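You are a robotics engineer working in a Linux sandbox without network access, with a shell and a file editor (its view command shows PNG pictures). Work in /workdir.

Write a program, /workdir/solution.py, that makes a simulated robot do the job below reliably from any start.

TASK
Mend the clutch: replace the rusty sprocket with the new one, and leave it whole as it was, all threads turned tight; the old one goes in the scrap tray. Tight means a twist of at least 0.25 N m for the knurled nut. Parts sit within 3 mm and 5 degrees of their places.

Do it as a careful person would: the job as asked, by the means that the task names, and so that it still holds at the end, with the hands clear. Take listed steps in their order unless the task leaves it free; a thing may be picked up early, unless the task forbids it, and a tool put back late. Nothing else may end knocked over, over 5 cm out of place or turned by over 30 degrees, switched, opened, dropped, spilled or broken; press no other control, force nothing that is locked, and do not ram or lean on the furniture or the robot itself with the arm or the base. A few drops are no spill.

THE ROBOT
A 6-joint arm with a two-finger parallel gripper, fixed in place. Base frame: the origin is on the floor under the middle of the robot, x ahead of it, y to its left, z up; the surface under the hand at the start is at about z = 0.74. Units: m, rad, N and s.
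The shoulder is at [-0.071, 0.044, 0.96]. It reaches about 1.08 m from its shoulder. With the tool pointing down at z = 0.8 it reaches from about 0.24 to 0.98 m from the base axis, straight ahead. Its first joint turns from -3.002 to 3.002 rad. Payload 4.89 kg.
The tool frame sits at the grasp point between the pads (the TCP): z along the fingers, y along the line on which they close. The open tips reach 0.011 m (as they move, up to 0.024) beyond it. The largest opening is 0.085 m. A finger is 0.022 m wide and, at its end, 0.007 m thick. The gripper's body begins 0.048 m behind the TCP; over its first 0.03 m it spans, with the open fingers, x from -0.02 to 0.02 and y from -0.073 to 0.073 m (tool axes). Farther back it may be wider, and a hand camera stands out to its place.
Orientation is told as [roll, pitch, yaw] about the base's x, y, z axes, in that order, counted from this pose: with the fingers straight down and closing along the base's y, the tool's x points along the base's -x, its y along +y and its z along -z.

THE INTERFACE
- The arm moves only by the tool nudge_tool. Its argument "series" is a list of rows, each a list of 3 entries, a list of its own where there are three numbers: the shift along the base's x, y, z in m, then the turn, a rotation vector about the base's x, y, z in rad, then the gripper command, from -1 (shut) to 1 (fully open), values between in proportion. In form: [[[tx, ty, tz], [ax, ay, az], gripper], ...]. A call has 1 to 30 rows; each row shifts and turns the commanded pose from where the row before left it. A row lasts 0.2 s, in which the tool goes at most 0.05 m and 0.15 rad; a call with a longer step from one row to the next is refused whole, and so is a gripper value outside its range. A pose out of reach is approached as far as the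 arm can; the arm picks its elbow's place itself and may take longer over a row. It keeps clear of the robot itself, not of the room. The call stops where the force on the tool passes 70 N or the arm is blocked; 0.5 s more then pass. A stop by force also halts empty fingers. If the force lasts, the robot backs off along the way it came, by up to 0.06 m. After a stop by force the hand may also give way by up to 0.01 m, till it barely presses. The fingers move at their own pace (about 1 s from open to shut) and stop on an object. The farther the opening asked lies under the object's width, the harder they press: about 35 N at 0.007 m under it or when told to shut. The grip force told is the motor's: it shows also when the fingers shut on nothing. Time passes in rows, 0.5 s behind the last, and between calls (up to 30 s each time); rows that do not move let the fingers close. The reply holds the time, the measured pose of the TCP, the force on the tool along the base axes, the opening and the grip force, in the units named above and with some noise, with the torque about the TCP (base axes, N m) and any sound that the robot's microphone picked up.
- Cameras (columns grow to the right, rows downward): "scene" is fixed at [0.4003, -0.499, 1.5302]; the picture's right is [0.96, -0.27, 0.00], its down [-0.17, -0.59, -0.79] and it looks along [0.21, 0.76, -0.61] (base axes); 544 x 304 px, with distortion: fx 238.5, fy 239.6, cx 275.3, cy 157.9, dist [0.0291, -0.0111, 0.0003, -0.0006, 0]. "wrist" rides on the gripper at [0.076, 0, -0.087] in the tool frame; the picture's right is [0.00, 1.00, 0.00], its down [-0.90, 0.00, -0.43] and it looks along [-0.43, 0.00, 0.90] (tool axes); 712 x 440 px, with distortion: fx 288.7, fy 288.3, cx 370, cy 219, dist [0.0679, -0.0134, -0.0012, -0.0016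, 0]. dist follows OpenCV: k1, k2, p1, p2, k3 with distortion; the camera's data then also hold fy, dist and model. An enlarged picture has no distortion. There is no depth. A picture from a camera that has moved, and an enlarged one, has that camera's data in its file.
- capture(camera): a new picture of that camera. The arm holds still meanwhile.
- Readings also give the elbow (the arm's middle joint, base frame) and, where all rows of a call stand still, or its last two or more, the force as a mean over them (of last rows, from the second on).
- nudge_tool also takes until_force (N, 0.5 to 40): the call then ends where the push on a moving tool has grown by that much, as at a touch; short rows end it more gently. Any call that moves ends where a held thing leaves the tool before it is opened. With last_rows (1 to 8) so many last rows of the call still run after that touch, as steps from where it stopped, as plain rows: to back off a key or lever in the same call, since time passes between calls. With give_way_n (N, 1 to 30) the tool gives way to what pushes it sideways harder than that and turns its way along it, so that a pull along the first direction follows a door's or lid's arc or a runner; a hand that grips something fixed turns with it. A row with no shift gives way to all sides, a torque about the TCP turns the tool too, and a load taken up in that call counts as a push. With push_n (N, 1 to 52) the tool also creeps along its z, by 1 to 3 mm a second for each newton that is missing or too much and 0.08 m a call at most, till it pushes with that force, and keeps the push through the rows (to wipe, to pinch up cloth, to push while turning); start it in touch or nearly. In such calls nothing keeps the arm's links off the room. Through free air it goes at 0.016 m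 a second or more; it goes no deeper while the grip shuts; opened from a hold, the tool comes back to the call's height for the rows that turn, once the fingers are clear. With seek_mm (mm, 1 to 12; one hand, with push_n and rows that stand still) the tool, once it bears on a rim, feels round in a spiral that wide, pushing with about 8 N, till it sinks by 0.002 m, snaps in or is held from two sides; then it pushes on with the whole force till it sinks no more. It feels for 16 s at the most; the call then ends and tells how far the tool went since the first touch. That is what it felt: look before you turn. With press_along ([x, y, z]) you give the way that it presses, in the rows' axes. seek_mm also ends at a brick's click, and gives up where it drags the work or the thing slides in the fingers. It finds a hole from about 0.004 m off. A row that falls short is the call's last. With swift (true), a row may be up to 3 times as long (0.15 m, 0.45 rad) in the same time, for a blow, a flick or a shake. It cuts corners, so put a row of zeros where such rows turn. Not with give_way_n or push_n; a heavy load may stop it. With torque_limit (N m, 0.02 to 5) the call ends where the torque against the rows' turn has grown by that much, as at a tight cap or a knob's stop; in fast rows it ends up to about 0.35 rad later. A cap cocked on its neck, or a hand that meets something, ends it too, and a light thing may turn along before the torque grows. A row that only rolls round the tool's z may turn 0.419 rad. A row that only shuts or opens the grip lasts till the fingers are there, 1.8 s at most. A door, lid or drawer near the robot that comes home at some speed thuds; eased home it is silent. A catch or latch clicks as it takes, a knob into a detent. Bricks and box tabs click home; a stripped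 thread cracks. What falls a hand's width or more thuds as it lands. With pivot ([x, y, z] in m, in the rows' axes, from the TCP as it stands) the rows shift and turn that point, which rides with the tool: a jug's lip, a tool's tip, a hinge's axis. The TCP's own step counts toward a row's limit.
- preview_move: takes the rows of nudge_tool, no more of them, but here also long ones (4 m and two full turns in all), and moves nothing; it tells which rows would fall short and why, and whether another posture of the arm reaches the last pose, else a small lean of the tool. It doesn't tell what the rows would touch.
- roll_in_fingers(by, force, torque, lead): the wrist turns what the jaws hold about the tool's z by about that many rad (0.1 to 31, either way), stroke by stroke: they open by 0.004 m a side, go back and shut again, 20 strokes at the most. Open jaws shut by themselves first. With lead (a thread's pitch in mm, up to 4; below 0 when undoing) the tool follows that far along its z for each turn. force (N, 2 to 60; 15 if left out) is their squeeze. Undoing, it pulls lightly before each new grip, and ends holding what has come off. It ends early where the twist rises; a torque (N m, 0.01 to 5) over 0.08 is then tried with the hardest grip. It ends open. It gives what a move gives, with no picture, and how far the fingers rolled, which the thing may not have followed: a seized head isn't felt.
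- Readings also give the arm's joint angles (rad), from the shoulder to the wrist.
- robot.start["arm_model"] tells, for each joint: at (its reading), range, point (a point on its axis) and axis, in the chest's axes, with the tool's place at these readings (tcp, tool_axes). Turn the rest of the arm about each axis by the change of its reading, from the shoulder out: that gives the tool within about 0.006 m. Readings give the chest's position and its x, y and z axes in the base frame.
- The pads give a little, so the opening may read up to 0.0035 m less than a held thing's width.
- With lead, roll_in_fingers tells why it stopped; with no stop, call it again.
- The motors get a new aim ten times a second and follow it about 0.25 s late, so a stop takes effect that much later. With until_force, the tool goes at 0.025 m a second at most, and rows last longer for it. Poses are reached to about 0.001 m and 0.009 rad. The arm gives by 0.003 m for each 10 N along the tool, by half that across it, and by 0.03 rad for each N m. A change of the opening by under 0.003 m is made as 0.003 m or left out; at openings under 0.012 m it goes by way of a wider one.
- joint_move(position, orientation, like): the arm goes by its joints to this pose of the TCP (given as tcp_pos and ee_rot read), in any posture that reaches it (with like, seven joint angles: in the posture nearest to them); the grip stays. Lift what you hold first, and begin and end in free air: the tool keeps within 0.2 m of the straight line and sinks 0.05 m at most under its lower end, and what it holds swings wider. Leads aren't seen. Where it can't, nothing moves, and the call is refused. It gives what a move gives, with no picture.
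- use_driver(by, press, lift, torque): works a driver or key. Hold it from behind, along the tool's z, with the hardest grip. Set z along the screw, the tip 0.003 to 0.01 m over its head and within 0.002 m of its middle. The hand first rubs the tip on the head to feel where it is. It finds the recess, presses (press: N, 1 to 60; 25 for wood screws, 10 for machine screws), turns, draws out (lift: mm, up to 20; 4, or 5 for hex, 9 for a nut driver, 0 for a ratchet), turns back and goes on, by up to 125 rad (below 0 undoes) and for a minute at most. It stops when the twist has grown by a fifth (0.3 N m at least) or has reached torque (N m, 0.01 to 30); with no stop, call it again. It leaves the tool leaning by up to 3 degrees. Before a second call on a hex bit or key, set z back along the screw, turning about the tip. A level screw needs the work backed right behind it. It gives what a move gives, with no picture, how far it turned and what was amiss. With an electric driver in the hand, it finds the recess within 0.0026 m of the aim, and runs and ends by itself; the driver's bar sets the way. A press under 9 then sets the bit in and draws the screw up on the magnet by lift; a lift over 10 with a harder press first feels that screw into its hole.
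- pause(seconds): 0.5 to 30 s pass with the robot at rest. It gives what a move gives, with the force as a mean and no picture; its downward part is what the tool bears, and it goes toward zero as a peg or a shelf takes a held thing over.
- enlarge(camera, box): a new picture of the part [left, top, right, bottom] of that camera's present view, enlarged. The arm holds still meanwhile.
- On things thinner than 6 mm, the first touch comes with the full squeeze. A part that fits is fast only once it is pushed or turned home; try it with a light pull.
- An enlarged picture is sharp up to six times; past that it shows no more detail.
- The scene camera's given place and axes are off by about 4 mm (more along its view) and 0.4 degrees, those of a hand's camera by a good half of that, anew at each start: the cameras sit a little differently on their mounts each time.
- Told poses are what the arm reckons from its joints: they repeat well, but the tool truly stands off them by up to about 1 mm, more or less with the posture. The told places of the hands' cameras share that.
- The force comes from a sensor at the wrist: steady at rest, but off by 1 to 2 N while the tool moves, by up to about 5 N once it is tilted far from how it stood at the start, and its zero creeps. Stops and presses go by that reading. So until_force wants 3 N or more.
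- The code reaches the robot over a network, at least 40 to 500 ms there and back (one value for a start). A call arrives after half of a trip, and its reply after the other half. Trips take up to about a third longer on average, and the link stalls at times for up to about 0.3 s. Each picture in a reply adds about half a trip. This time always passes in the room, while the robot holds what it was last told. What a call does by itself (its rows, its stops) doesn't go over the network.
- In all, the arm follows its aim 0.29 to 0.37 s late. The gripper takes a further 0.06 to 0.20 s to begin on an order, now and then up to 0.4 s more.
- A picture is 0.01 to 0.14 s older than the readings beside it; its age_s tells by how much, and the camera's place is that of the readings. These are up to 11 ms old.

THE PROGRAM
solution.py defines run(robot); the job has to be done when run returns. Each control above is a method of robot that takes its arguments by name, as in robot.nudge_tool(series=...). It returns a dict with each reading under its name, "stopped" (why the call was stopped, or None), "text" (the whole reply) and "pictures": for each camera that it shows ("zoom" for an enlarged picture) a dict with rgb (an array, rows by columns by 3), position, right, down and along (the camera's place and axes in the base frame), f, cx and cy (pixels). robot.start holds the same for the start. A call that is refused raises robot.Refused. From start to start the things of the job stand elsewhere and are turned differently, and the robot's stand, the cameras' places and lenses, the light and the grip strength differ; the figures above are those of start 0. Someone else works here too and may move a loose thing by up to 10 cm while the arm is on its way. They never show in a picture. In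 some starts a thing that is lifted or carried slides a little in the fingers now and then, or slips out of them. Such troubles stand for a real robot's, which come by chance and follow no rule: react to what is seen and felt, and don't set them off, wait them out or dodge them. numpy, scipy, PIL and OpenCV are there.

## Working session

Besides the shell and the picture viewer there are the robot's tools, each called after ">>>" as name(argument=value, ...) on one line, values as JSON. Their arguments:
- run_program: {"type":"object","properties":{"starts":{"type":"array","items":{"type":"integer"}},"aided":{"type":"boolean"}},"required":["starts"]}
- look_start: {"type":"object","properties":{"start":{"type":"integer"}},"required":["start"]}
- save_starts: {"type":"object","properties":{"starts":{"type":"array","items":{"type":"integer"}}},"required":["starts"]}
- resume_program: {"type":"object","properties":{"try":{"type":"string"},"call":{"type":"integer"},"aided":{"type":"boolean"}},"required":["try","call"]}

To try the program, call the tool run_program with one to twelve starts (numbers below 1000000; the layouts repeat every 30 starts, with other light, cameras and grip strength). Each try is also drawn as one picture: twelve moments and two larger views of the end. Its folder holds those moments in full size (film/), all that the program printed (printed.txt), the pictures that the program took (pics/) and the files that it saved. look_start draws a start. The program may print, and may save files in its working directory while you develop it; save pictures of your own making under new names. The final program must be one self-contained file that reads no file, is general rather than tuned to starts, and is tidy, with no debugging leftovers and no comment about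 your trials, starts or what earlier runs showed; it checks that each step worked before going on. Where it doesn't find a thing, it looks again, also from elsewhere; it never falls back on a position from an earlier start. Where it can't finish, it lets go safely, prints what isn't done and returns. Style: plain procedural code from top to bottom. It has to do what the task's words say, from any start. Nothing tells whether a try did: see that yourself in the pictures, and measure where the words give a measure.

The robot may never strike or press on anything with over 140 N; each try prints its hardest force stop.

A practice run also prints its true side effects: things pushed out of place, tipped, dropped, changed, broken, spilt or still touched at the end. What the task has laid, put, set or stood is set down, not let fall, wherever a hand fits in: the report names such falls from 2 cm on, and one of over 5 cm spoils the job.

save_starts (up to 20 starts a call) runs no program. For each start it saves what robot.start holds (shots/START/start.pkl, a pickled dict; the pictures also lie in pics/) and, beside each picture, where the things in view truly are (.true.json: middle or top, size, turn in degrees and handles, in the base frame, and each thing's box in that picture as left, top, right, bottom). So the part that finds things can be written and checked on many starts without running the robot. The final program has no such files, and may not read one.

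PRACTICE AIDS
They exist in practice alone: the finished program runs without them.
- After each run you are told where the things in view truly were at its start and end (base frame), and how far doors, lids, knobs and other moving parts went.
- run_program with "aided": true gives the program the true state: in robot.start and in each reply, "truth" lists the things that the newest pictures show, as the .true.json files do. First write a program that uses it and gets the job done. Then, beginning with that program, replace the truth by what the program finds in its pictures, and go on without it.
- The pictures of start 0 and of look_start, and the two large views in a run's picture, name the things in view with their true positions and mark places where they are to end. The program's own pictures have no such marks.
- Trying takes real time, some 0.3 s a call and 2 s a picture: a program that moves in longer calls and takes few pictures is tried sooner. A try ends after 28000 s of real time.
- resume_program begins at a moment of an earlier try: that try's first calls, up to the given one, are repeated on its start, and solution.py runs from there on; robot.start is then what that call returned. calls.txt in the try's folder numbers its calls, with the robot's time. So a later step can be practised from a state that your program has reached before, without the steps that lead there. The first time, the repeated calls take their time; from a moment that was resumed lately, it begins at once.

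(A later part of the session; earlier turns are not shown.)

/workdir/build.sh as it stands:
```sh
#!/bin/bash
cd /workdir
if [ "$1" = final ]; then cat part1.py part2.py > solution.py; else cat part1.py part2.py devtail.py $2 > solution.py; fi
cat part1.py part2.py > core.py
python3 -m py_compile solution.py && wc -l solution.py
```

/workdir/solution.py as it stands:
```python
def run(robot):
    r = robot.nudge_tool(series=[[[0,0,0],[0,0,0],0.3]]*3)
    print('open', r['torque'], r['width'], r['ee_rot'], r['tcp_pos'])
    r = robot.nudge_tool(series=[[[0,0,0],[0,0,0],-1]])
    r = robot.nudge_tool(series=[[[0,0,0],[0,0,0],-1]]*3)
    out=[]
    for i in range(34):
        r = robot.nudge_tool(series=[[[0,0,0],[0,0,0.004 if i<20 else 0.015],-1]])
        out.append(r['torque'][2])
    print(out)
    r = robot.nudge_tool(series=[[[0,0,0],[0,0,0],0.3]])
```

>>> resume_program(try="034_start456", call=266)

```text
start 456: the program ran to its end; ended at 626 s after 38 calls; force stops 0; side effects: none; picture: runs/035_start456/film.png
truly, at the start (base frame, m): new sprocket middle [0.57, -0.67, 0.764], turned -90.0 degrees; pressure plate middle [0.6, -0.48, 0.794], turned -90.0 degrees; disc spring pack middle [0.6, -0.48, 0.806], turned -90.0 degrees; knurled nut middle [0.6, -0.48, 0.819], turned -90.0 degrees; rusty sprocket middle [0.6, -0.48, 0.785], turned -90.0 degrees; scrap tray top [0.547, -0.251, 0.744], turned -111.0 degrees; scrap tray middle [0.547, -0.251, 0.754], turned -111.0 degrees; leaflet middle [0.757, -0.54, 0.873], turned -86.0 degrees
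truly, at the end (base frame, m): new sprocket middle [0.6, -0.48, 0.785], turned -90.0 degrees; pressure plate middle [0.6, -0.48, 0.795], turned -90.0 degrees; disc spring pack middle [0.6, -0.48, 0.806], turned -90.0 degrees; knurled nut middle [0.6, -0.48, 0.819], turned -51.0 degrees; rusty sprocket middle [0.546, -0.255, 0.748], turned -100.0 degrees; scrap tray top [0.547, -0.251, 0.744], turned -111.0 degrees; leaflet middle [0.757, -0.54, 0.873], turned -86.0 degrees; scrap tray middle [0.547, -0.251, 0.754], turned -111.0 degrees
open [-0.04, -0.12, 0.02] 0.0553 [0.002, 0.0, -0.007] [0.6004, -0.4797, 0.8357]
[0.21, 0.14, -0.23, -0.03, -0.27, -0.09, -0.26, -0.05, -0.13, -0.19, -0.19, -0.21, -0.1, -0.11, -0.2, -0.17, -0.41, -0.28, -0.19, -0.22, -0.49, -0.55, -0.39, -0.37, -0.34, -0.33, -0.27, -0.21, -0.09, -0.16, -0.14, -0.13, -0.05, -0.04]
```

>>> resume_program(try="033_start26", call=258)

```text
start 26: the program ran to its end; ended at 636 s after 38 calls; force stops 0; side effects: none; picture: runs/036_start26/film.png
truly, at the start (base frame, m): new sprocket middle [0.67, 0.57, 0.764], turned 0.0 degrees; pressure plate middle [0.48, 0.6, 0.794], turned 0.0 degrees; disc spring pack middle [0.48, 0.6, 0.806], turned 0.0 degrees; knurled nut middle [0.48, 0.6, 0.819], turned 0.0 degrees; rusty sprocket middle [0.48, 0.6, 0.785], turned 0.0 degrees; scrap tray top [0.324, 0.698, 0.744], turned -16.0 degrees
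truly, at the end (base frame, m): new sprocket middle [0.48, 0.6, 0.785], turned 0.0 degrees; pressure plate middle [0.48, 0.6, 0.795], turned 0.0 degrees; disc spring pack middle [0.48, 0.6, 0.806], turned 0.0 degrees; knurled nut middle [0.48, 0.6, 0.819], turned 146.0 degrees; rusty sprocket middle [0.324, 0.696, 0.748], turned 0.0 degrees; scrap tray top [0.324, 0.698, 0.744], turned -16.0 degrees; scrap tray middle [0.324, 0.698, 0.754], turned -16.0 degrees; leaflet middle [0.542, 0.908, 0.873], turned 6.0 degrees
open [0.07, -0.08, -0.02] 0.0552 [0.0, 0.009, -0.667] [0.4802, 0.599, 0.8348]
[0.03, -0.22, -0.29, -0.16, -0.24, -0.27, -0.12, -0.18, -0.25, -0.27, -0.27, -0.39, -0.38, -0.29, -0.25, -0.44, -0.32, -0.28, -0.45, -0.51, -0.51, -0.53, -0.5, -0.46, -0.43, -0.3, -0.35, -0.31, -0.27, -0.21, -0.15, -0.17, -0.15, -0.12]
```

```bash
cd /workdir && ./build.sh final && cmp solution.py final_candidate_2.py && cmp solution.py runs/034_start456/solution.py && echo "final restored"
```

```text
1218 solution.py
final restored
```

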